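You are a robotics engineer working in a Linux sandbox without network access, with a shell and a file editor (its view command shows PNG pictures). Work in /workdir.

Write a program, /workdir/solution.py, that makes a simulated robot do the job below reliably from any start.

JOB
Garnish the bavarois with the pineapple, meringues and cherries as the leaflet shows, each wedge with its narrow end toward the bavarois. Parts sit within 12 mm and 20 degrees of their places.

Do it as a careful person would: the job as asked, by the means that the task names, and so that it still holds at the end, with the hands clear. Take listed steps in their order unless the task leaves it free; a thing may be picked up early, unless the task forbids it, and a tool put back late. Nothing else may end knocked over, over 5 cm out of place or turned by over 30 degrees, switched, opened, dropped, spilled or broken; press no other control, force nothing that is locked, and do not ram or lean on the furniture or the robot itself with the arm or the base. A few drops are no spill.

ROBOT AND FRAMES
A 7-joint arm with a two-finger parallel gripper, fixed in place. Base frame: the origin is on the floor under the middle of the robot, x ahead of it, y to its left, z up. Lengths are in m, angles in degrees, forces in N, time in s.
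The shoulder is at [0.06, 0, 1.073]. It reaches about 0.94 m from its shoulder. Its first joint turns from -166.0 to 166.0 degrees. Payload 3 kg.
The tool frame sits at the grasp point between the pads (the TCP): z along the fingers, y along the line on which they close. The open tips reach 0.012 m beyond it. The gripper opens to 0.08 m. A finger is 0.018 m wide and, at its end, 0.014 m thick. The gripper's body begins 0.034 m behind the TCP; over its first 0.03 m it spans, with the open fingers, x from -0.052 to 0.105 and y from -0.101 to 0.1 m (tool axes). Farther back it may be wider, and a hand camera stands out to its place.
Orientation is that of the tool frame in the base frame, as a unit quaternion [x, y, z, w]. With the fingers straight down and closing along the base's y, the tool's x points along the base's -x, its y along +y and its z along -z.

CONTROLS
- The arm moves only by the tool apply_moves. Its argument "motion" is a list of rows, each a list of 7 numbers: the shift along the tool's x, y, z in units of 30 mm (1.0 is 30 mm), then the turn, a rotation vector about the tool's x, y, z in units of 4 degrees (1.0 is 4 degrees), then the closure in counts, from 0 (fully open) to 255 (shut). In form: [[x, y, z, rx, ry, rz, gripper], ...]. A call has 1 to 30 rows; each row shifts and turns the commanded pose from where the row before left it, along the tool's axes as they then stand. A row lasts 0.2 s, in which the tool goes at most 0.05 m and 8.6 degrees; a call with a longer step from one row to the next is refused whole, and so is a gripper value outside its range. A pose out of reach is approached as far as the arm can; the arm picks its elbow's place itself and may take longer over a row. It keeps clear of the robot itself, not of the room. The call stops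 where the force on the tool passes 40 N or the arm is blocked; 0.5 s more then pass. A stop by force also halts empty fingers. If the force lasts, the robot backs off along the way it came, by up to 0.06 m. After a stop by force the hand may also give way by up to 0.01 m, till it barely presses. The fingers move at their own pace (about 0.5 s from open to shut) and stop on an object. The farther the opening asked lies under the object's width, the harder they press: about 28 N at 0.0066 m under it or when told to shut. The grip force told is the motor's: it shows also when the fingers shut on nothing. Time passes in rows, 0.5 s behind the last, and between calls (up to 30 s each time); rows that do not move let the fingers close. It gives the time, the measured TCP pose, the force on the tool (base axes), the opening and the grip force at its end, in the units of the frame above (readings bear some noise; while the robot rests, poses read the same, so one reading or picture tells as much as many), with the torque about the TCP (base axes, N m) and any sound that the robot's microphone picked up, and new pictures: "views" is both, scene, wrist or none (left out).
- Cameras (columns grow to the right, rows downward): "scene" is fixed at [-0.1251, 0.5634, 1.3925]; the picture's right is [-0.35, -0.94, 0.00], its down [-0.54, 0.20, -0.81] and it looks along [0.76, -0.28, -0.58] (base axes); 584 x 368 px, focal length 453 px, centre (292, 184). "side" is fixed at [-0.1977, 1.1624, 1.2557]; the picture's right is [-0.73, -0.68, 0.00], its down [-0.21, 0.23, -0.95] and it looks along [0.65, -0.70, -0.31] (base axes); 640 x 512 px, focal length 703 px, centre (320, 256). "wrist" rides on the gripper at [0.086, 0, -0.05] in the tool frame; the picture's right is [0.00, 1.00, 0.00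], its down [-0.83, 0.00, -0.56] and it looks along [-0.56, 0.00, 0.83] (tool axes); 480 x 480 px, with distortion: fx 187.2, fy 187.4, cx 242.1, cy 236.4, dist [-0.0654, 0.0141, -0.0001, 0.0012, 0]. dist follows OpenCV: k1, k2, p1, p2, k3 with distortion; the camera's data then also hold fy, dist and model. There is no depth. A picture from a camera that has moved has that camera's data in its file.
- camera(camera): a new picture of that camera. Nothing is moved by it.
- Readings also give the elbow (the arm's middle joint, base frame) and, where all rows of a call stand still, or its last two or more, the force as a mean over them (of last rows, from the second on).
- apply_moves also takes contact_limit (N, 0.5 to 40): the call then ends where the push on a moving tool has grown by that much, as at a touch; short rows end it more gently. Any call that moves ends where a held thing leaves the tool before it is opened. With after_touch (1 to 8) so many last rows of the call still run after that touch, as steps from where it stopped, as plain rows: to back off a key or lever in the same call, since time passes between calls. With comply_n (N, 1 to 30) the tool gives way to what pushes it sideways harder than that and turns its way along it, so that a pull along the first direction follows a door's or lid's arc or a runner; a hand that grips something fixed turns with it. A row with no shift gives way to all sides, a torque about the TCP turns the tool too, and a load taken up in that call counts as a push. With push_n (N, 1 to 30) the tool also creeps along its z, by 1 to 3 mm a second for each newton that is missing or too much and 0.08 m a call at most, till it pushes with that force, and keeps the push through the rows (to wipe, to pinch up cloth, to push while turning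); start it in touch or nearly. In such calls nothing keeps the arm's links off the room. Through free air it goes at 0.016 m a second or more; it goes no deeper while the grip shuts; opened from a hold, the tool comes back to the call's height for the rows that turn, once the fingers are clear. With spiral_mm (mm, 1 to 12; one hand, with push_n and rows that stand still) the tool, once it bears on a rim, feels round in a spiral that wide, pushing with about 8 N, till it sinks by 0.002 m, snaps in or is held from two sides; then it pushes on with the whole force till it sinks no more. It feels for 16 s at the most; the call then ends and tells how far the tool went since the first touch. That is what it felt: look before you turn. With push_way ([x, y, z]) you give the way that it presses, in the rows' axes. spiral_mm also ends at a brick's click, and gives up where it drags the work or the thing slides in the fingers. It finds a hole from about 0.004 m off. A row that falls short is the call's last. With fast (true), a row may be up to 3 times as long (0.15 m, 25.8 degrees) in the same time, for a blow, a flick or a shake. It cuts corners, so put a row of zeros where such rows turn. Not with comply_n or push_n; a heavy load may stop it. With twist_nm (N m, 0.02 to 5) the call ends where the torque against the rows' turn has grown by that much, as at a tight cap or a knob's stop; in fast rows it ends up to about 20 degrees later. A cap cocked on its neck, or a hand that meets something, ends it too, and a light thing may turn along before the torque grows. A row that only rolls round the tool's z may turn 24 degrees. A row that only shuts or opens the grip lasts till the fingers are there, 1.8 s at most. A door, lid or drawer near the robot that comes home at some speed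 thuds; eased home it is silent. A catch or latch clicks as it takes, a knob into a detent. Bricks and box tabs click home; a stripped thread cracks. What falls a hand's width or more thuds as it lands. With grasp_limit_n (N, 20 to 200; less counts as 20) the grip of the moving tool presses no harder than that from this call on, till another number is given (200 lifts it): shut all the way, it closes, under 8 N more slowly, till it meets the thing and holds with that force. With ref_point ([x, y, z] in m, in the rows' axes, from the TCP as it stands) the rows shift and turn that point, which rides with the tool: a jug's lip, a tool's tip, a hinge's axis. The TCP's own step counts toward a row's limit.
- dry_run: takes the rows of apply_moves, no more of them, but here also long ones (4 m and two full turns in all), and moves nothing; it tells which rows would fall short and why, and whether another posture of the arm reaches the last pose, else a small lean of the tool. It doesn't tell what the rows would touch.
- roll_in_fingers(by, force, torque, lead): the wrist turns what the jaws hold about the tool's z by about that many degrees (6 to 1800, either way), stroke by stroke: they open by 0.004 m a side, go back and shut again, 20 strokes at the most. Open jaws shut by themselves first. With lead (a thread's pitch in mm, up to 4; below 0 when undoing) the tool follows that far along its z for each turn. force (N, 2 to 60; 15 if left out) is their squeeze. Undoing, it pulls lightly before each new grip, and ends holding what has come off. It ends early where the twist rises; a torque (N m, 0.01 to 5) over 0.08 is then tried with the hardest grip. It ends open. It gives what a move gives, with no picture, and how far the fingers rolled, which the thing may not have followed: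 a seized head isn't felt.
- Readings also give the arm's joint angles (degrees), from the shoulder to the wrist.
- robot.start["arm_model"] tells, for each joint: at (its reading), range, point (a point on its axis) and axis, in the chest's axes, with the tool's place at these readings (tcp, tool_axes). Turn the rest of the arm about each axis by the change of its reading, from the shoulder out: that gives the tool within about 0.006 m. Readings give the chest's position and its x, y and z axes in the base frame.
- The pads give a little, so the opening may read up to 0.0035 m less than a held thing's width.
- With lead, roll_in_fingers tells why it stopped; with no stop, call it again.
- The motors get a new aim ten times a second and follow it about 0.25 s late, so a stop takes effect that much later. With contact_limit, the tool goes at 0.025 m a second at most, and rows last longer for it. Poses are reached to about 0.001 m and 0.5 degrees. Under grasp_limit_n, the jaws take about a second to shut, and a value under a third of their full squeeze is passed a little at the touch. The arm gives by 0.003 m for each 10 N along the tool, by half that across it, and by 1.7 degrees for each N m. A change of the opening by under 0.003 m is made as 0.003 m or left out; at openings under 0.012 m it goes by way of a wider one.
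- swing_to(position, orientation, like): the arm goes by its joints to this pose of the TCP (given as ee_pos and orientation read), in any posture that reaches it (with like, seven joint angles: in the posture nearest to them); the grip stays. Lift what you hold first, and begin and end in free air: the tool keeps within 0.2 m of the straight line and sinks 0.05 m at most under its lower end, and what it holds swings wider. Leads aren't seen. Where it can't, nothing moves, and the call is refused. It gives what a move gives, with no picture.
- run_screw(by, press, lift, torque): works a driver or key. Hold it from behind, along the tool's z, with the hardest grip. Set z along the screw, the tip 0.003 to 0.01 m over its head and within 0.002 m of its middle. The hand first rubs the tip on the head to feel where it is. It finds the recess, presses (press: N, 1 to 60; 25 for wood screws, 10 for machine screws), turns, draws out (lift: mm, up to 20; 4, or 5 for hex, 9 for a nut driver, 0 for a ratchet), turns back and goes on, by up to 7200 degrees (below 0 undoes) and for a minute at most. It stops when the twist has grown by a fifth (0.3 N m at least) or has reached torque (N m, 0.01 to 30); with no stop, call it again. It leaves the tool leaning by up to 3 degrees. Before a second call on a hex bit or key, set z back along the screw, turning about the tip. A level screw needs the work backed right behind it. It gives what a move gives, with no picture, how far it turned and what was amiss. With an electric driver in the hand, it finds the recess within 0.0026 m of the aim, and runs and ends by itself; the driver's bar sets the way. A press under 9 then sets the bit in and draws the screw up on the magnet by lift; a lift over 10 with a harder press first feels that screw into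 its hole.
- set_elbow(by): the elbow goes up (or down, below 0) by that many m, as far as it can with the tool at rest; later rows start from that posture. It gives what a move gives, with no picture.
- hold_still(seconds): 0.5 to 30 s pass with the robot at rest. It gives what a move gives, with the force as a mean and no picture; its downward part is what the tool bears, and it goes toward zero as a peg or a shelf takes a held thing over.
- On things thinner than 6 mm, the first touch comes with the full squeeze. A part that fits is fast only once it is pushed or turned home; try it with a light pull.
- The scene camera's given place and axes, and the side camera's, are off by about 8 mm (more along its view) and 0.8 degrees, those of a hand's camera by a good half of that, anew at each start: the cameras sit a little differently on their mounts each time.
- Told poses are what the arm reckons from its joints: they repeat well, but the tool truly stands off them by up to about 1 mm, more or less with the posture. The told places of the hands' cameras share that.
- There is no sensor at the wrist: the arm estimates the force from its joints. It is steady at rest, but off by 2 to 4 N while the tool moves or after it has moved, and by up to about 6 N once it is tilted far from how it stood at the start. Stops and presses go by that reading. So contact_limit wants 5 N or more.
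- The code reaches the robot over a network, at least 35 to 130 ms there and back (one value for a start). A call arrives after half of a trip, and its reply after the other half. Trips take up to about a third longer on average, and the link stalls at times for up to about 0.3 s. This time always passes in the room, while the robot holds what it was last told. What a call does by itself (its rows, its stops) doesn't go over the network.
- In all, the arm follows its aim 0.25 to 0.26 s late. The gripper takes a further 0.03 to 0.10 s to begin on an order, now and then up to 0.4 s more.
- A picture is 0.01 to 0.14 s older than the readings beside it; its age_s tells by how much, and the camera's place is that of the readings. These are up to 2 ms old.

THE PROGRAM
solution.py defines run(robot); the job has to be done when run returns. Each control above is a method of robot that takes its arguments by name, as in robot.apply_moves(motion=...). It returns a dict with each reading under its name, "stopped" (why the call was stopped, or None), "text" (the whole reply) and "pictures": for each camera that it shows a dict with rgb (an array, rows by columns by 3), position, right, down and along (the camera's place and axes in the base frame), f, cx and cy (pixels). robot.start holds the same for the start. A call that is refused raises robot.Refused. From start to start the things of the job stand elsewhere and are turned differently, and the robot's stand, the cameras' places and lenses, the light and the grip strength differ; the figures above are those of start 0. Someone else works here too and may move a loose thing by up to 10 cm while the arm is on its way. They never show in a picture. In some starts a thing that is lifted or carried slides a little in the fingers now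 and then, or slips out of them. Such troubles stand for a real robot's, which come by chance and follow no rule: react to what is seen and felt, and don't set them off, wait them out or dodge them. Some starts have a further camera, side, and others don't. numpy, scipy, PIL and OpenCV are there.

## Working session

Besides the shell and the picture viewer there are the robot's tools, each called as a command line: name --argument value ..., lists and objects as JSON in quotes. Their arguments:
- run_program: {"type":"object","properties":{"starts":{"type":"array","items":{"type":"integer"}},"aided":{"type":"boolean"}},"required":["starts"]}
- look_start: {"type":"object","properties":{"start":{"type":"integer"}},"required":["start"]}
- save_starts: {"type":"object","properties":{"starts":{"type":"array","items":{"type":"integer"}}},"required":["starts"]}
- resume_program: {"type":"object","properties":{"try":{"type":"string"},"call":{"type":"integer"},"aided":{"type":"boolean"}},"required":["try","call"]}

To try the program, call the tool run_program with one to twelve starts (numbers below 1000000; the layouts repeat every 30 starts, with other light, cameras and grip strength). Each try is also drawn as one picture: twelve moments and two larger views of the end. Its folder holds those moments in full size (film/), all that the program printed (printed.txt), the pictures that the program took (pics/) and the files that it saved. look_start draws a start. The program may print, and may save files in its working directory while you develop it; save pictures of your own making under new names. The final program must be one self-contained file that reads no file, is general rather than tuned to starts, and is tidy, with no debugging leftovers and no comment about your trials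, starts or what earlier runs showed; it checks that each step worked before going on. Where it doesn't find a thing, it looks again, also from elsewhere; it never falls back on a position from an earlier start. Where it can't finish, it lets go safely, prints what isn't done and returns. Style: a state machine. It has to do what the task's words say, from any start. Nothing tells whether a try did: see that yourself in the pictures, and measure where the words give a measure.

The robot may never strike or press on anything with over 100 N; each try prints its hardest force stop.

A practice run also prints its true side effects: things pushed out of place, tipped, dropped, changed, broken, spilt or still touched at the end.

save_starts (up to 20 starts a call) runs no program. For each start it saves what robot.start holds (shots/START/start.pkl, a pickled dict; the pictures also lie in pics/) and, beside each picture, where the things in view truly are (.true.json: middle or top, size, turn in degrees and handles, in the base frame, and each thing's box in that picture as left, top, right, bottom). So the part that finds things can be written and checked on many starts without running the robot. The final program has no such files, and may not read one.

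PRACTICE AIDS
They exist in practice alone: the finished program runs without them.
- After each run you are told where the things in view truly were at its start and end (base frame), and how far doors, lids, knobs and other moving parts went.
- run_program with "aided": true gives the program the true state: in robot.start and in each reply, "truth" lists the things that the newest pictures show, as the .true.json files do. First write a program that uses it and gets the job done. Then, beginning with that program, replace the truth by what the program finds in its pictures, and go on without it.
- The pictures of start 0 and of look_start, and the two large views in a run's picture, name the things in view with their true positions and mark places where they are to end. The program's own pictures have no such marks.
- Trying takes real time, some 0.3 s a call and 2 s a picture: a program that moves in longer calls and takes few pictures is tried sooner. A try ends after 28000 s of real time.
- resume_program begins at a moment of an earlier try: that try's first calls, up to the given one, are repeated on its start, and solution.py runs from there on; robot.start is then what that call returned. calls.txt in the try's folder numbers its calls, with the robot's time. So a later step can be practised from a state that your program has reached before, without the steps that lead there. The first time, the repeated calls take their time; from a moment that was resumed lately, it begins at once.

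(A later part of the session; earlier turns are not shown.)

```bash
cd /workdir; ls; wc -l src/*.py; cat src/a_head.py
```

```text
pics
runs
shots
solution.py
src
start0
w
  164 src/a_head.py
  294 src/b_plan.py
  431 src/c_view.py
  349 src/d_job.py
  119 src/dev_aided.py
   92 src/dev_probe.py
   50 src/dev_probe2.py
   45 src/dev_wrap.py
 1544 total
"""Garnish the pineapple bavarois as its leaflet shows.

The leaflet's steps: four wedges on the plate between the hollows, narrow end
inward; four meringues on the plate in line with the hollows; the ring on the
middle of the top; a cherry in each hollow.

Lengths are in m and angles in degrees, in the base frame unless noted.
"""

from collections import Counter
from dataclasses import dataclass, field, replace
from enum import Enum, auto
from itertools import product

import cv2
import numpy as np
from scipy.ndimage import uniform_filter1d
from scipy.optimize import least_squares, linear_sum_assignment
from scipy.spatial.transform import Rotation

# --------------------------------------------------------------------------
# The things of the job
# --------------------------------------------------------------------------

TABLE_Z = 0.740
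TRAY_Z, TRAY_RIM_Z = 0.744, 0.752
TRAY_HALF = np.array([0.100, 0.125])
PLATE_Z, PLATE_RIM_Z = 0.748, 0.755
PLATE_WELL_RADIUS, PLATE_RADIUS = 0.114, 0.132
TOP_Z, TOP_RADIUS, FOOT_RADIUS = 0.818, 0.061, 0.081
GARNISH_RADIUS = 0.098          # wedges and meringues, from the plate's middle
HOLLOW_RADIUS = 0.042           # hollows, from the plate's middle
HOLLOW_DEPTH = 0.002
LEAFLET_WIDTH, LEAFLET_LENGTH, LEAFLET_LEAN = 0.420, 0.297, 28.0
STAND_RADIUS = 0.28

PLACE_SLACK, TURN_SLACK = 0.007, 12.0       # well inside the 12 mm and 20 degrees allowed

UP = np.array([0.0, 0.0, 1.0])


def unit(angle):
    """The level unit vector(s) that point toward the given angle(s)."""
    a = np.radians(angle)
    return np.stack([np.cos(a), np.sin(a), np.zeros_like(a)], axis=-1)


def bearing(vector):
    return np.degrees(np.arctan2(vector[..., 1], vector[..., 0]))


def wrap(angle, low=-180.0):
    return (angle - low) % 360.0 + low


def level_distance(a, b):
    return np.hypot(a[..., 0] - b[..., 0], a[..., 1] - b[..., 1])


def first(pair):
    return pair[0]


def at_height(point, z):
    return np.array([point[0], point[1], z])


def revolved(profile):
    """Points on a body of revolution, from (radius, height) pairs."""
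    circle = unit(np.arange(0.0, 360.0, 10.0))
    return np.vstack([r * circle + z * UP for r, z in profile])


@dataclass(frozen=True, eq=False)
class Kind:
    """A kind of garnish. Its frame has the origin in the middle of its foot."""
    name: str
    count: int
    height: float
    radius: float       # of an upright cylinder that holds it
    width: float        # between the pads
    squeeze_to: float   # the opening to ask for; a brittle part gets a light pinch
    tip_gaps: tuple     # heights of the fingertips over its foot at which it holds well
    hull: np.ndarray    # points whose convex hull is its shape


WEDGE = Kind("wedge", 4, 0.016, 0.017, 0.025, 0.0, (0.002, 0.005, 0.0095), np.array(   # x: toward the wide end
    [(x, side * y, z) for x, y in ((-0.011, 0.0067), (0.011, 0.0122))
     for side in (-1, 1) for z in (0.0, 0.016)]))
MERINGUE = Kind("meringue", 4, 0.027, 0.014, 0.028, 0.0238, (0.003, 0.0045), revolved(
    [(0.0095, 0.0), (0.014, 0.005), (0.013, 0.011), (0.008, 0.018), (0.0005, 0.0265)]))
RING = Kind("ring", 1, 0.015, 0.027, 0.052, 0.0, (0.004,), revolved(
    [(0.024, 0.0), (0.0265, 0.003), (0.0265, 0.011), (0.024, 0.014)]))
CHERRY = Kind("cherry", 4, 0.018, 0.010, 0.020, 0.0, (0.005,), revolved(
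    [(0.0096 * np.cos(a), 0.009 + 0.0094 * np.sin(a)) for a in np.radians(np.arange(-70, 71, 20))]))
STEPS = (WEDGE, MERINGUE, RING, CHERRY)


@dataclass(eq=False)
class Part:
    """A garnish, or a place for one."""
    kind: Kind
    pos: np.ndarray
    yaw: float = 0.0

    def matches(self, other, slack=PLACE_SLACK, turn_slack=TURN_SLACK):
        return (other.kind is self.kind and np.linalg.norm(other.pos - self.pos) < slack
                and (self.kind is not WEDGE or abs(wrap(other.yaw - self.yaw)) < turn_slack))


@dataclass(eq=False)
class Site:
    """Where a larger thing stands, and how it is turned."""
    pos: np.ndarray
    yaw: float = 0.0

    def local(self, points):
        offset = points - self.pos
        return offset @ unit(self.yaw), offset @ unit(self.yaw + 90.0)


@dataclass
class World:
    plate: Site = None      # yaw: toward one of the hollows
    leaflet: Site = None    # the middle of its lower edge; yaw: along that edge, to the right
    trays: list = field(default_factory=list)
    parts: list = field(default_factory=list)
    traces: list = field(default_factory=list)      # where parts were when they went missing

    def places(self, kind):
        """Where the leaflet shows the parts of this kind."""
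        middle = at_height(self.plate.pos, 0.0)
        if kind is RING:
            return [Part(kind, middle + TOP_Z * UP)]
        radius, z, turn = {WEDGE: (GARNISH_RADIUS, PLATE_Z, 45.0),
                           MERINGUE: (GARNISH_RADIUS, PLATE_Z, 0.0),
                           CHERRY: (HOLLOW_RADIUS, TOP_Z - HOLLOW_DEPTH, 0.0)}[kind]
        angles = self.plate.yaw + turn + 90.0 * np.arange(4)
        return [Part(kind, middle + radius * unit(a) + z * UP, a) for a in angles]

    def open_places(self, kind):
        return [place for place in self.places(kind) if not any(map(place.matches, self.parts))]

    def loose_parts(self, kind):
        return [part for part in self.parts if part.kind is kind and not any(map(part.matches, self.places(kind)))]

    def missing(self, kind):
        return kind.count - sum(part.kind is kind for part in self.parts)

    def could_hold(self, point):
        """Whether a part could rest here: not on a tray's rim and not on the robot's own stand."""
        on_rim = any(abs((np.abs(tray.local(point)) - TRAY_HALF).max() + 0.003) < 0.009 for tray in self.trays)
        return not on_rim and np.hypot(*point[:2]) > STAND_RADIUS

    def top_under(self, point):
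        """The height of the bavarois at this point."""
        return TOP_Z - HOLLOW_DEPTH * any(level_distance(point, hollow.pos) < 0.01 for hollow in self.places(CHERRY))

    def floor_under(self, point):
        """The height of the plate, tray or table at this point."""
        radius = level_distance(point, self.plate.pos)
        if radius < PLATE_RADIUS:
            return np.interp(radius, [PLATE_WELL_RADIUS - 0.005, PLATE_RADIUS], [PLATE_Z, PLATE_RIM_Z])
        return TRAY_Z if any((np.abs(tray.local(point)) < TRAY_HALF).all() for tray in self.trays) else TABLE_Z
```

```bash
cd /workdir; cat src/d_job.py
```

```text
# --------------------------------------------------------------------------
# Driving the robot
# --------------------------------------------------------------------------

FIRM_GRIP, NO_GRIP_LIMIT = 20, 200
TOUCH = 6.0


class Hand:
    """Moves the tool through Poses, works the grip and takes the hand camera's pictures."""

    def __init__(self, robot):
        self.robot, self.reading = robot, robot.start
        self.closure, self.grip_limit = 0, FIRM_GRIP
        self.mount = np.zeros(6)
        self.aim_pos, self.aim_axes = self.measured()

    def measured(self):
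        return np.array(self.reading["ee_pos"], float), Rotation.from_quat(self.reading["orientation"]).as_matrix()

    @property
    def pose(self):
        _, y, z = self.aim_axes.T
        heading = bearing(y) + 90.0
        return Pose(self.aim_pos, heading, np.degrees(np.arctan2(z @ unit(heading), -z[2])))

    @property
    def opening(self):
        return self.reading["opening"]

    def still_row(self):
        return [0.0] * 6 + [self.closure]

    def send(self, rows, **options):
        for start in range(0, len(rows), 30):
            self.reading = self.robot.apply_moves(motion=rows[start:start + 30], grasp_limit_n=self.grip_limit, **options)
            if self.reading["stopped"]:
                self.aim_pos, self.aim_axes = self.measured()
                return False
        return True

    def move(self, way, step=0.035, **options):
        """Go through these poses; tells whether the last was reached."""
        rows, pos, axes = [], self.aim_pos, self.aim_axes
        for start, goal in zip([self.pose] + way, way):
            for pose in interpolate(start, goal, step, 7.0):
                turn = Rotation.from_matrix(axes.T @ pose.axes).as_rotvec(degrees=True)
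                rows.append([*map(float, axes.T @ (pose.pos - pos) / 0.03), *map(float, turn / 4.0), self.closure])
                pos, axes = pose.pos, pose.axes
        if not self.send(rows + [self.still_row()], **options):
            return False
        true_pos, true_axes = self.measured()
        miss, skew = np.linalg.norm(true_pos - pos), np.degrees(Rotation.from_matrix(true_axes.T @ axes).magnitude())
        self.aim_pos, self.aim_axes = (true_pos, true_axes) if miss > 0.0015 or skew > 0.8 else (pos, axes)
        return miss < 0.004 and skew < 2.5

    def ask_opening(self, opening):
        """The fingers go to this opening during the next call."""
        self.closure = int(round(255 * (1 - opening / MAX_OPENING)))

    def grip(self, opening):
        self.ask_opening(opening)
        return self.send([self.still_row()] * 2)

    def close_on(self, kind):
        """Firm parts are held with the limited force. A brittle one is pinched by the opening, which is truer without it."""
        self.grip_limit = NO_GRIP_LIMIT if kind.squeeze_to else FIRM_GRIP
        self.grip(kind.squeeze_to)

    def holds(self, kind):
        return kind.width - 0.009 < self.opening < kind.width + 0.005 and self.reading["grasp_force"] > 1.5

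    def look(self):
        picture = self.robot.camera(camera="wrist")["pictures"]
        return wrist_view({**self.reading, "pictures": picture}, self.mount)


# --------------------------------------------------------------------------
# The job
# --------------------------------------------------------------------------

class State(Enum):
    FIND_PLATE = auto()
    MEASURE_PLATE = auto()
    FIND_TRAYS = auto()
    CHOOSE = auto()
    SEARCH = auto()
    APPROACH = auto()
    ALIGN = auto()
    GRASP = auto()
    CARRY = auto()
    PLACE = auto()
    INSPECT = auto()
    RECOVER = auto()
    FINISH = auto()
    DONE = auto()


MAX_VISITS = {State.FIND_PLATE: 3, State.FIND_TRAYS: 3, State.SEARCH: 12, State.APPROACH: 60,
              State.GRASP: 30, State.RECOVER: 15, State.INSPECT: 60}
SAFE_Z = 1.08                   # over everything on the table
TRAY_VIEW, PLATE_VIEW = 0.20, 0.27      # camera heights


class Job:
    """Each state is a method of the same name that gives the next state."""

    def __init__(self, robot):
        self.robot, self.hand, self.world = robot, Hand(robot), World()
        self.visits = Counter()
        self.kind = None            # of the step in hand
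        self.transfer = None
        self.searched = False       # whether a search has failed since the last move of a part
        self.overview = None

    def run(self):
        state = State.FIND_PLATE
        while state is not State.DONE:
            self.visits[state] += 1
            if self.visits[state] > MAX_VISITS.get(state, np.inf):
                state = State.FINISH
            try:
                state = getattr(self, state.name.lower())()
            except self.robot.Refused as refusal:
                print(f"The robot refused a call: {refusal}")
                state = State.DONE if state is State.FINISH else State.FINISH

    # ---- Moving and looking

    def travel(self, goal, opening, handled=None):
        return self.hand.move(route(self.world, self.hand.pose, goal, opening, handled))

    def look_from_afar(self, target, turn=0.0):
        self.hand.ask_opening(MAX_OPENING)
        goal = facing_back(at_height(target, SAFE_Z) - 0.16 * unit(bearing(target - SHOULDER)), turn)
        self.hand.move([self.hand.pose.at(max(SAFE_Z, self.hand.pose.pos[2])), goal])
        return self.hand.look()

    def look_down_at(self, target, height):
        """The picture from over this point, or None if the camera can't get there."""
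        pose = vantage(self.world, self.hand.pose, at_height(target, TRAY_Z), height)
        if pose is None:
            return None
        self.travel(pose, self.hand.opening)
        return self.hand.look()

    def survey(self, target, height):
        view = self.look_down_at(target, height)
        if view:
            observe(self.world, view)

    def sight_part(self, slack, turn_slack):
        """Look, and give the part of the transfer as far as is known now, if that is about where it was."""
        observe(self.world, self.hand.look())
        return next((part for part in self.world.parts if part.matches(self.transfer.part, slack, turn_slack)), None)

    def aim_at(self, part):
        """Shift the grasp along with a better measure of its part; tells whether it is still free."""
        old, pick = self.transfer.part, self.transfer.pick
        turn = wrap(part.yaw - old.yaw) if part.kind is WEDGE else 0.0
        pick = Pose(pick.pos + part.pos - old.pos, pick.heading + turn, pick.lean)
        self.transfer = replace(self.transfer, part=part, pick=pick)
        return np.isfinite(grasp_cost(self.world, pick, part.kind, part))

    # ---- Getting to know the table

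    def find_plate(self):
        seen = [find_plate(View(picture), SHOULDER, 0.95) for picture in self.robot.start["pictures"].values()]
        guesses = [middle for score, middle in sorted(seen, key=first, reverse=True) if score > PLATE_SCORE]
        for guess in guesses + [SHOULDER + 0.6 * unit(a) for a in (0.0, 45.0, 90.0, -45.0, -90.0)]:
            view = self.look_from_afar(guess)
            score, middle = find_plate(view, guess, 0.3)
            if score > PLATE_SCORE and level_distance(middle, guess) > 0.08:
                view = self.look_from_afar(middle)
                score, middle = find_plate(view, middle, 0.08)
            if score > PLATE_SCORE:
                self.world.plate, self.overview = Site(middle), view
                self.locate_leaflet()
                return State.MEASURE_PLATE
        return State.FINISH

    def locate_leaflet(self):
        for turn in (0.0, 40.0, -40.0):
            view = self.look_from_afar(self.world.plate.pos, turn) if turn else self.overview
            score, site = find_leaflet(view, self.world.plate)
            if score > LEAFLET_SCORE:
                self.world.leaflet = site
                return

    def measure_plate(self):
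        """See the hollows from all sides, which also tells how the hand's camera truly sits."""
        sightings = []
        for turn, z in ((-80.0, 0.90), (0.0, 0.93), (90.0, 0.88), (180.0, 0.91)):
            self.travel(facing_back(at_height(self.world.plate.pos, z), turn), MAX_OPENING)
            view = self.hand.look()
            hollows = find_hollows(view, self.world.plate.pos)
            if hollows:
                sightings.append((view, *hollows))
        if len(sightings) >= 3:
            mount, site, misfit = calibrate(sightings)
            if misfit < 1.0:
                self.hand.mount, self.world.plate = mount, site
                self.overview.mounted(mount)
                return State.FIND_TRAYS
        return State.FIND_PLATE

    def find_trays(self):
        """Each tray is looked for where the overview shows most of its garnishes."""
        world = self.world
        for hint in tray_hints(world, self.overview):
            if len(world.trays) == 2 or any(level_distance(hint, tray.pos) < 0.16 for tray in world.trays):
                continue
            view = self.look_down_at(hint, TRAY_VIEW + 0.04)
            score, tray = find_tray(view, hint) if view else (0.0, None)
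            if score > TRAY_SCORE:
                world.trays.append(tray)
                self.survey(tray.pos, TRAY_VIEW)
        if len(world.trays) == 2:
            return State.CHOOSE
        self.overview = self.look_from_afar(world.plate.pos, 50.0 * (-1) ** self.visits[State.FIND_TRAYS])
        return State.FIND_TRAYS

    # ---- Garnishing

    def choose(self):
        self.kind = next((kind for kind in STEPS if self.world.open_places(kind)), None)
        if self.kind is None:
            return State.FINISH
        if self.world.missing(self.kind) > 0 and not self.searched:
            return State.SEARCH
        self.transfer = plan_transfer(self.world, self.kind)
        return State.APPROACH if self.transfer else State.FINISH

    def search(self):
        """Look for a missing part: where it was last, on the plate and the trays, then all round."""
        world = self.world
        middle = world.plate.pos
        traces = [part.pos for part in reversed(world.traces) if part.kind is self.kind][:3]
        near = [(pos, height) for height in (TRAY_VIEW, 0.15) for pos in traces]
        trays = [(tray.pos, TRAY_VIEW) for tray in world.trays]
        sides = [(middle + 0.12 * unit(a), 0.17) for a in world.plate.yaw + np.arange(22.5, 360.0, 90.0)]
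        table = [(middle + r * unit(a), PLATE_VIEW) for r in (0.25, 0.45) for a in np.arange(0.0, 360.0, 45.0)]
        for target, height in near + trays + sides + table:
            if level_distance(target, SHOULDER) > 0.25:
                self.survey(target, height)
            if world.missing(self.kind) <= 0:
                return State.CHOOSE
        self.searched = True
        return State.CHOOSE

    def approach(self):
        opening = open_width(self.kind)
        self.hand.ask_opening(opening)
        if not self.travel(self.transfer.pick.raised(HOVER), opening):
            return State.RECOVER
        part = self.sight_part(0.006, 10.0)
        if part is None or part not in self.world.loose_parts(self.kind) or not self.aim_at(part):
            return State.CHOOSE
        return State.ALIGN

    def align(self):
        """From just over the part, check that it still lies where the last look showed it."""
        if not self.hand.move([self.transfer.pick.raised(self.kind.height + 0.004)], 0.015):
            return State.RECOVER
        before = self.transfer.part
        part = self.sight_part(0.004, 6.0)
        if part is not None:
            part.pos = (part.pos + before.pos) / 2
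            if self.aim_at(part):
                return State.GRASP
        self.hand.move([self.hand.pose.raised(0.03)], 0.015)
        return State.CHOOSE

    def grasp(self):
        hand, pick = self.hand, self.transfer.pick
        if not hand.move([pick], 0.004, contact_limit=TOUCH):
            return State.RECOVER
        hand.close_on(self.kind)
        if not hand.holds(self.kind):
            return State.RECOVER
        self.world.parts.remove(self.transfer.part)
        self.searched = False
        lifted = hand.move([pick.raised(0.025)], 0.012)
        return State.CARRY if lifted and hand.holds(self.kind) else State.RECOVER

    def carry(self):
        arrived = self.travel(self.transfer.put.raised(0.025), self.kind.width)
        return State.PLACE if arrived and self.hand.holds(self.kind) else State.RECOVER

    def place(self):
        hand, put = self.hand, self.transfer.put
        hand.look()
        hand.move([put.raised(0.0015)], 0.003, contact_limit=TOUCH)
        hand.grip(open_width(self.kind))
        self.world.parts.append(replace(self.transfer.place))
        hand.move([hand.pose.raised(0.04)], 0.015)
        return State.INSPECT

    def inspect(self):
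        """From over the plate, check where it stands and where every part on it lies."""
        world, place = self.world, self.transfer.place
        if level_distance(place.pos, world.plate.pos) > PLATE_RADIUS:
            self.survey(place.pos, TRAY_VIEW)
            return State.CHOOSE
        view = self.look_down_at(world.plate.pos, PLATE_VIEW) or self.hand.look()
        score, middle = find_plate(view, world.plate.pos, 0.15)
        if score > PLATE_SCORE and level_distance(middle, world.plate.pos) > 0.009:
            hollows = find_hollows(view, middle)
            world.plate = hollows[0] if hollows else Site(middle, world.plate.yaw)
            return State.INSPECT
        observe(world, view)
        return State.CHOOSE

    def recover(self):
        """After a stop, a failed grip or a slip: set down what is still held, rise and look again."""
        self.let_go()
        self.world.traces.append(Part(self.kind, self.hand.pose.pos))
        self.survey(self.hand.pose.pos, TRAY_VIEW)
        return State.CHOOSE

    def let_go(self):
        hand = self.hand
        if self.transfer and hand.holds(self.kind):
            pick = self.transfer.pick
            if level_distance(hand.pose.pos, pick.pos) > 0.005:
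                self.travel(pick.raised(0.025), self.kind.width)
            hand.move([pick.raised(0.001)], 0.003, contact_limit=TOUCH)
        hand.grip(open_width(self.kind) if self.kind else MAX_OPENING)
        hand.move([hand.pose.raised(0.04)], 0.015)

    def finish(self):
        """Leave the hand empty and clear of everything, and say what isn't done."""
        if self.world.plate is None:
            print("Not done: the bavarois was not found.")
            return State.DONE
        if self.kind and self.hand.holds(self.kind):
            self.let_go()
        if self.hand.pose.pos[2] < TOP_Z + 0.1:
            self.travel(facing_back(at_height(self.world.plate.pos, TOP_Z + 0.15)), self.hand.opening)
        undone = [f"{len(places)} of {kind.count} ({kind.name})" for kind in STEPS
                  if (places := self.world.open_places(kind))]
        print("Not done; still to be placed: " + ", ".join(undone) + "." if undone else "The bavarois is garnished.")
        return State.DONE


def run(robot):
    Job(robot).run()
```

```bash
cd /workdir; cat src/b_plan.py
```

```text
# --------------------------------------------------------------------------
# The arm and the hand: reach and clearance
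# --------------------------------------------------------------------------

SHOULDER = np.array([0.06, 0.0, 1.073])
UPPER_ARM, FOREARM, FOREARM_SKEW = 0.3266, 0.3928, 12.1
WRIST_OFFSET, HAND_LENGTH = 0.088, 0.207
MAX_OPENING = 0.08
TIP_LENGTH, TIP_HALF_WIDTH = 0.012, 0.009
JAW_PLAY = 0.007        # between each open pad and the part
HOVER = 0.055           # height of the look over a grasp
CAMERA = np.array([0.086, 0.0, -0.05])


@dataclass(frozen=True, eq=False)
class Pose:
    """A tool pose whose fingers close along a level line.

    heading: where the camera's side of the hand faces.
    lean: how far the fingers point toward that side, which lifts the camera.
    """
    pos: np.ndarray
    heading: float
    lean: float = 0.0

    @property
    def axes(self):
        ahead, lean = unit(self.heading), np.radians(self.lean)
        x = np.cos(lean) * ahead + np.sin(lean) * UP
        z = np.sin(lean) * ahead - np.cos(lean) * UP
        return np.column_stack([x, unit(self.heading - 90.0), z])

    @property
    def turn(self):
        """The heading counted from the way back to the shoulder, as the last joint winds."""
        return wrap(self.heading - bearing(SHOULDER - self.pos), -135.0)

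    def raised(self, by):
        return replace(self, pos=self.pos + by * UP)

    def at(self, z):
        return replace(self, pos=at_height(self.pos, z))


def facing_back(pos, turn=0.0, lean=0.0):
    return Pose(pos, bearing(SHOULDER - pos) + turn, lean)


def interpolate(a, b, step, turn_step):
    """Poses from a (left out) to b, on an arc round the shoulder."""
    def polar(pose):
        offset = pose.pos - SHOULDER
        return np.array([np.hypot(*offset[:2]), bearing(offset), pose.pos[2], pose.turn, pose.lean])

    start, change = polar(a), polar(b) - polar(a)
    arc = np.radians(change[1]) * max(start[0], start[0] + change[0])
    length = np.linalg.norm([change[0], arc, change[2]])
    angle = np.hypot(change[1] + change[3], change[4])
    count = int(np.ceil(max(length / step, angle / turn_step, 1.0)))
    poses = []
    for share in np.arange(1, count + 1) / count:
        radius, azimuth, z, turn, lean = start + share * change
        poses.append(Pose(at_height(SHOULDER + radius * unit(azimuth), z), azimuth + 180.0 + turn, lean))
    return poses


def penalty(margin, scale):
    """A cost that fades as the margin grows and is infinite where there is none."""
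    return np.exp(-margin / scale) if margin >= 0 else np.inf


def posture_cost(pose):
    """How near the pose comes to the arm's limits, with the elbow up."""
    x, y, z = pose.axes.T
    flange = pose.pos - HAND_LENGTH * z - SHOULDER
    back = (flange @ z) * z - flange
    back /= np.linalg.norm(back)
    wrist = flange + WRIST_OFFSET * back
    span = np.linalg.norm(wrist)
    stretch = UPPER_ARM + FOREARM - 0.002 - span
    if stretch < 0 or span < 0.21:
        return np.inf
    at_wrist = np.arccos((FOREARM ** 2 + span ** 2 - UPPER_ARM ** 2) / (2 * FOREARM * span))
    bend = np.degrees(np.arctan2(-wrist @ back, wrist @ z) - at_wrist) - FOREARM_SKEW
    roll = wrap(np.degrees(np.arctan2(y @ back, x @ back)), -135.0)
    return (penalty(stretch, 0.008) + penalty(bend + 25.0, 8.0)
            + penalty(min(roll + 112.0, 204.0 - roll), 8.0))


def box_points(xs, ys, zs):
    return np.stack(np.meshgrid(xs, ys, zs), axis=-1).reshape(-1, 3)


def finger_points(opening):
    """Points on both fingers, in tool axes."""
    finger = np.vstack([
        box_points([-TIP_HALF_WIDTH, 0.0, TIP_HALF_WIDTH], opening / 2 + np.linspace(0, thick, 3), [z])
        for z, thick in ((TIP_LENGTH, 0.014), (0.003, 0.015), (-0.008, 0.019), (-0.02, 0.024), (-0.032, 0.027))])
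    return np.vstack([finger, finger * [1, -1, 1]])


BODY_POINTS = np.vstack(       # the gripper's body, the block on its back, the camera and the wrist
    [box_points([-half, 0.0, half], np.linspace(-0.102, 0.102, 15), [z])
     for half, z in ((0.021, -0.034), (0.025, -0.05), (0.028, -0.07), (0.032, -0.1))]
    + [box_points([-0.053, -0.038], np.linspace(-0.03, 0.03, 5), [-0.045, -0.065, -0.09])]
    + [box_points([x], [-0.015, 0.0, 0.015], [z])
       for x, z in ((0.075, -0.056), (0.096, -0.042), (0.111, -0.064), (0.05, -0.085))]
    + [revolved([(0.05, -0.11), (0.085, -0.14), (0.06, -0.2), (0.06, -0.27)])[::3]])


def cylinder_distance(points, middle, radius, top):
    out, above = level_distance(points, middle) - radius, points[:, 2] - top
    return np.hypot(np.maximum(out, 0), np.maximum(above, 0)) + np.minimum(np.maximum(out, above), 0)


def bavarois_distance(points, plate):
    share = np.clip((points[:, 2] - PLATE_Z) / (TOP_Z - PLATE_Z), 0.0, 1.0)
    return cylinder_distance(points, plate.pos, FOOT_RADIUS + share * (TOP_RADIUS - FOOT_RADIUS), TOP_Z)


def leaflet_distance(points, leaflet):
    along, behind = leaflet.local(points)
    height, lean = points[:, 2] - TABLE_Z, np.radians(LEAFLET_LEAN)
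    gaps = np.stack([height * np.sin(lean) - behind * np.cos(lean),
                     np.abs(along) - LEAFLET_WIDTH / 2,
                     height - LEAFLET_LENGTH * np.cos(lean)])
    return np.linalg.norm(np.maximum(gaps, 0), axis=0) + np.minimum(gaps.max(axis=0), 0)


def rim_distance(points, tray):
    x, y = tray.local(points)
    edge = np.maximum(np.abs(x) - TRAY_HALF[0], np.abs(y) - TRAY_HALF[1])
    return np.maximum(np.abs(edge + 0.003) - 0.004, points[:, 2] - TRAY_RIM_Z)


def plate_rim_distance(points, plate):
    radius = level_distance(points, plate.pos)
    surface = np.interp(radius, [PLATE_WELL_RADIUS - 0.01, PLATE_WELL_RADIUS, PLATE_RADIUS - 0.004],
                        [PLATE_Z - 0.005, PLATE_Z, PLATE_RIM_Z])
    return np.maximum(points[:, 2] - surface, radius - PLATE_RADIUS)


def clearance_cost(world, pose, opening, handled=None):
    """How near the hand comes to anything but the part that it handles."""
    fingers = pose.pos + finger_points(opening) @ pose.axes.T
    body = pose.pos + BODY_POINTS @ pose.axes.T
    hand = np.vstack([fingers, body])
    cost = penalty(bavarois_distance(body, world.plate).min() - 0.004, 0.004)
    cost += penalty(body[:, 2].min() - TRAY_Z - 0.006, 0.005)
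    cost += penalty(plate_rim_distance(body, world.plate).min() - 0.004, 0.004)
    cost += 0.3 * penalty(plate_rim_distance(fingers, world.plate).min(), 0.002)
    if fingers[:, 2].min() < TOP_Z:
        cost += penalty(bavarois_distance(fingers, world.plate).min() - 0.002, 0.003)
    if world.leaflet:
        cost += penalty(leaflet_distance(hand, world.leaflet).min() - 0.004, 0.01)
    for tray in world.trays:
        cost += penalty(rim_distance(hand, tray).min() - 0.001, 0.002)
    for part in world.parts:
        if part is not handled and level_distance(part.pos, pose.pos) < 0.16:
            top = part.pos[2] + part.kind.height
            cost += penalty(cylinder_distance(hand, part.pos, part.kind.radius, top).min() - 0.001, 0.003)
    return cost


# --------------------------------------------------------------------------
# Choosing grasps and routes
# --------------------------------------------------------------------------

LEANS = (-25.0, -20.0, -15.0, 0.0, 7.0, 12.0, 15.0, 20.0, 25.0, 30.0, 35.0, 40.0, 45.0, 50.0)


def open_width(kind):
    return min(kind.width + 2 * JAW_PLAY, MAX_OPENING)


def grasp_pose(part, heading, lean, tip_gap):
    """The pose with the pads on the part's middle and the tips just off its support."""
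    a = np.radians(lean)
    height = TIP_LENGTH * np.cos(a) + TIP_HALF_WIDTH * abs(np.sin(a)) + tip_gap
    return Pose(part.pos + height * UP - 0.004 * np.sin(a) * unit(heading), heading, lean)


def grasp_cost(world, pose, kind, handled):
    cost = posture_cost(pose)
    if np.isfinite(cost):
        cost += clearance_cost(world, pose, open_width(kind), handled)
        cost += 0.004 * abs(pose.lean) + 0.0003 * abs(pose.turn - 20.0)
    return cost


def grasp_options(world, site, handled):
    """The best pose at a part or a place, as (cost, pose), for each way to hold the part.

    A way to hold is the lean, the height of the tips and, for a wedge, the side that the camera faces.
    """
    options = {}
    if site.kind is WEDGE:
        headings = {end: [site.yaw + end] for end in (0.0, 90.0, 180.0, 270.0)}
    else:
        headings = {0.0: bearing(site.pos - SHOULDER) + np.arange(0.0, 360.0, 7.5)}
    for lean, tip_gap, end in product(LEANS, site.kind.tip_gaps, headings):
        poses = [grasp_pose(site, heading, lean, tip_gap) for heading in headings[end]]
        cost, pose = min(((grasp_cost(world, p, site.kind, handled), p) for p in poses), key=lambda o: o[0])
        if np.isfinite(cost):
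            options[lean, tip_gap, end] = cost + 6000.0 * tip_gap ** 2, pose
    return options


@dataclass(eq=False)
class Transfer:
    part: Part
    place: Part
    pick: Pose
    put: Pose
    cost: float


def best_transfer(part, place, picks, puts):
    transfers = [Transfer(part, place, picks[way][1], puts[way][1], picks[way][0] + puts[way][0])
                 for way in picks if way in puts]
    return min(transfers, key=lambda t: t.cost, default=None)


def relay_transfer(world, part, place, picks, puts):
    """A move to a free spot on a tray, from which the part can be taken the way its place needs."""
    spots = [tray.pos + x * unit(tray.yaw) + y * unit(tray.yaw + 90.0) for tray in world.trays
             for x, y in product(np.linspace(-0.045, 0.045, 3), np.linspace(-0.07, 0.07, 5))]
    spots = [spot for spot in spots if all(other is part or level_distance(other.pos, spot) > other.kind.radius + 0.025
                                           for other in world.parts)]
    relays = []
    for spot in sorted(spots, key=lambda spot: level_distance(spot, part.pos))[:8]:
        for turn in (0.0, 90.0, 180.0, 270.0) if part.kind is WEDGE else (0.0,):
            stop = Part(part.kind, spot, part.yaw + turn)
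            options = grasp_options(world, stop, part)
            there, onward = best_transfer(part, stop, picks, options), best_transfer(stop, place, options, puts)
            if there and onward:
                relays.append(replace(there, cost=there.cost + onward.cost))
    return min(relays, key=lambda t: t.cost, default=None)


def plan_transfer(world, kind):
    """The next move of a loose part of this kind toward an open place, or None."""
    parts, places = world.loose_parts(kind), world.open_places(kind)
    astray = next(((part, place) for part, place in product(parts, places)
                   if np.linalg.norm(part.pos - place.pos) < 0.045), None)
    if astray:
        parts, places = [astray[0]], [astray[1]]
    if not parts:
        return None
    picks = [grasp_options(world, part, part) for part in parts]
    puts = [grasp_options(world, place, astray and astray[0]) for place in places]
    transfers = [[best_transfer(part, place, pick, put) for place, put in zip(places, puts)]
                 for part, pick in zip(parts, picks)]
    costs = np.array([[t.cost if t else 50.0 if pick else 100.0 for t in row] for row, pick in zip(transfers, picks)])
    i, j = min(zip(*linear_sum_assignment(costs)), key=lambda pair: costs[pair])
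    if costs[i, j] > 2.0:
        relay = relay_transfer(world, parts[i], places[j], picks[i], puts[j])
        if relay and relay.cost + 0.3 < costs[i, j]:
            return relay
    return transfers[i][j]


def vantage(world, current, target, height):
    """A pose with the camera so high over the target, or as near to that as the arm gets."""
    outward = unit(bearing(target - SHOULDER))
    options = []
    for turn, lean, short in product(np.arange(-60.0, 181.0, 30.0), (5.0, 15.0, 25.0), (0.0, 0.04, 0.1, 0.2, 0.35)):
        pose = facing_back(target - short * outward + height * UP, turn, lean)
        pose = replace(pose, pos=pose.pos - pose.axes @ CAMERA)
        cost = posture_cost(pose) + clearance_cost(world, pose, MAX_OPENING)
        options.append((cost + 15.0 * short + 0.02 * abs(lean - 15.0) + 0.001 * abs(pose.turn - current.turn), pose))
    cost, pose = min(options, key=lambda option: option[0])
    return pose if np.isfinite(cost) else None


def route(world, start, goal, opening, handled=None):
    """Up, across and down: the cheapest such way from start to goal, drawn in where it would be out of reach."""
    lowest = max(start.pos[2], goal.pos[2])
    best, best_cost = None, np.inf
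    for rise, inward in sorted(product(np.arange(0.0, 0.25, 0.02), (0.0, 0.06, 0.14)), key=sum):
        detour = 2.0 * (rise + inward)
        if detour > best_cost:
            break
        way = [start.at(lowest + rise), goal.at(lowest + rise)]
        if inward:
            across = interpolate(*way, 0.01, 2.0)
            way[1:1] = [replace(pose, pos=pose.pos - inward * unit(bearing(pose.pos - SHOULDER)))
                        for pose in (across[len(across) // 4], across[3 * len(across) // 4])]
        cost = detour + max(min(clearance_cost(world, pose.raised(-0.008), opening, handled), 1000.0)
                            + 0.1 * min(posture_cost(pose), 100.0)
                            for a, b in zip(way, way[1:]) for pose in interpolate(a, b, 0.015, 6.0))
        if cost < best_cost:
            best, best_cost = way + [goal], cost
    return best
```

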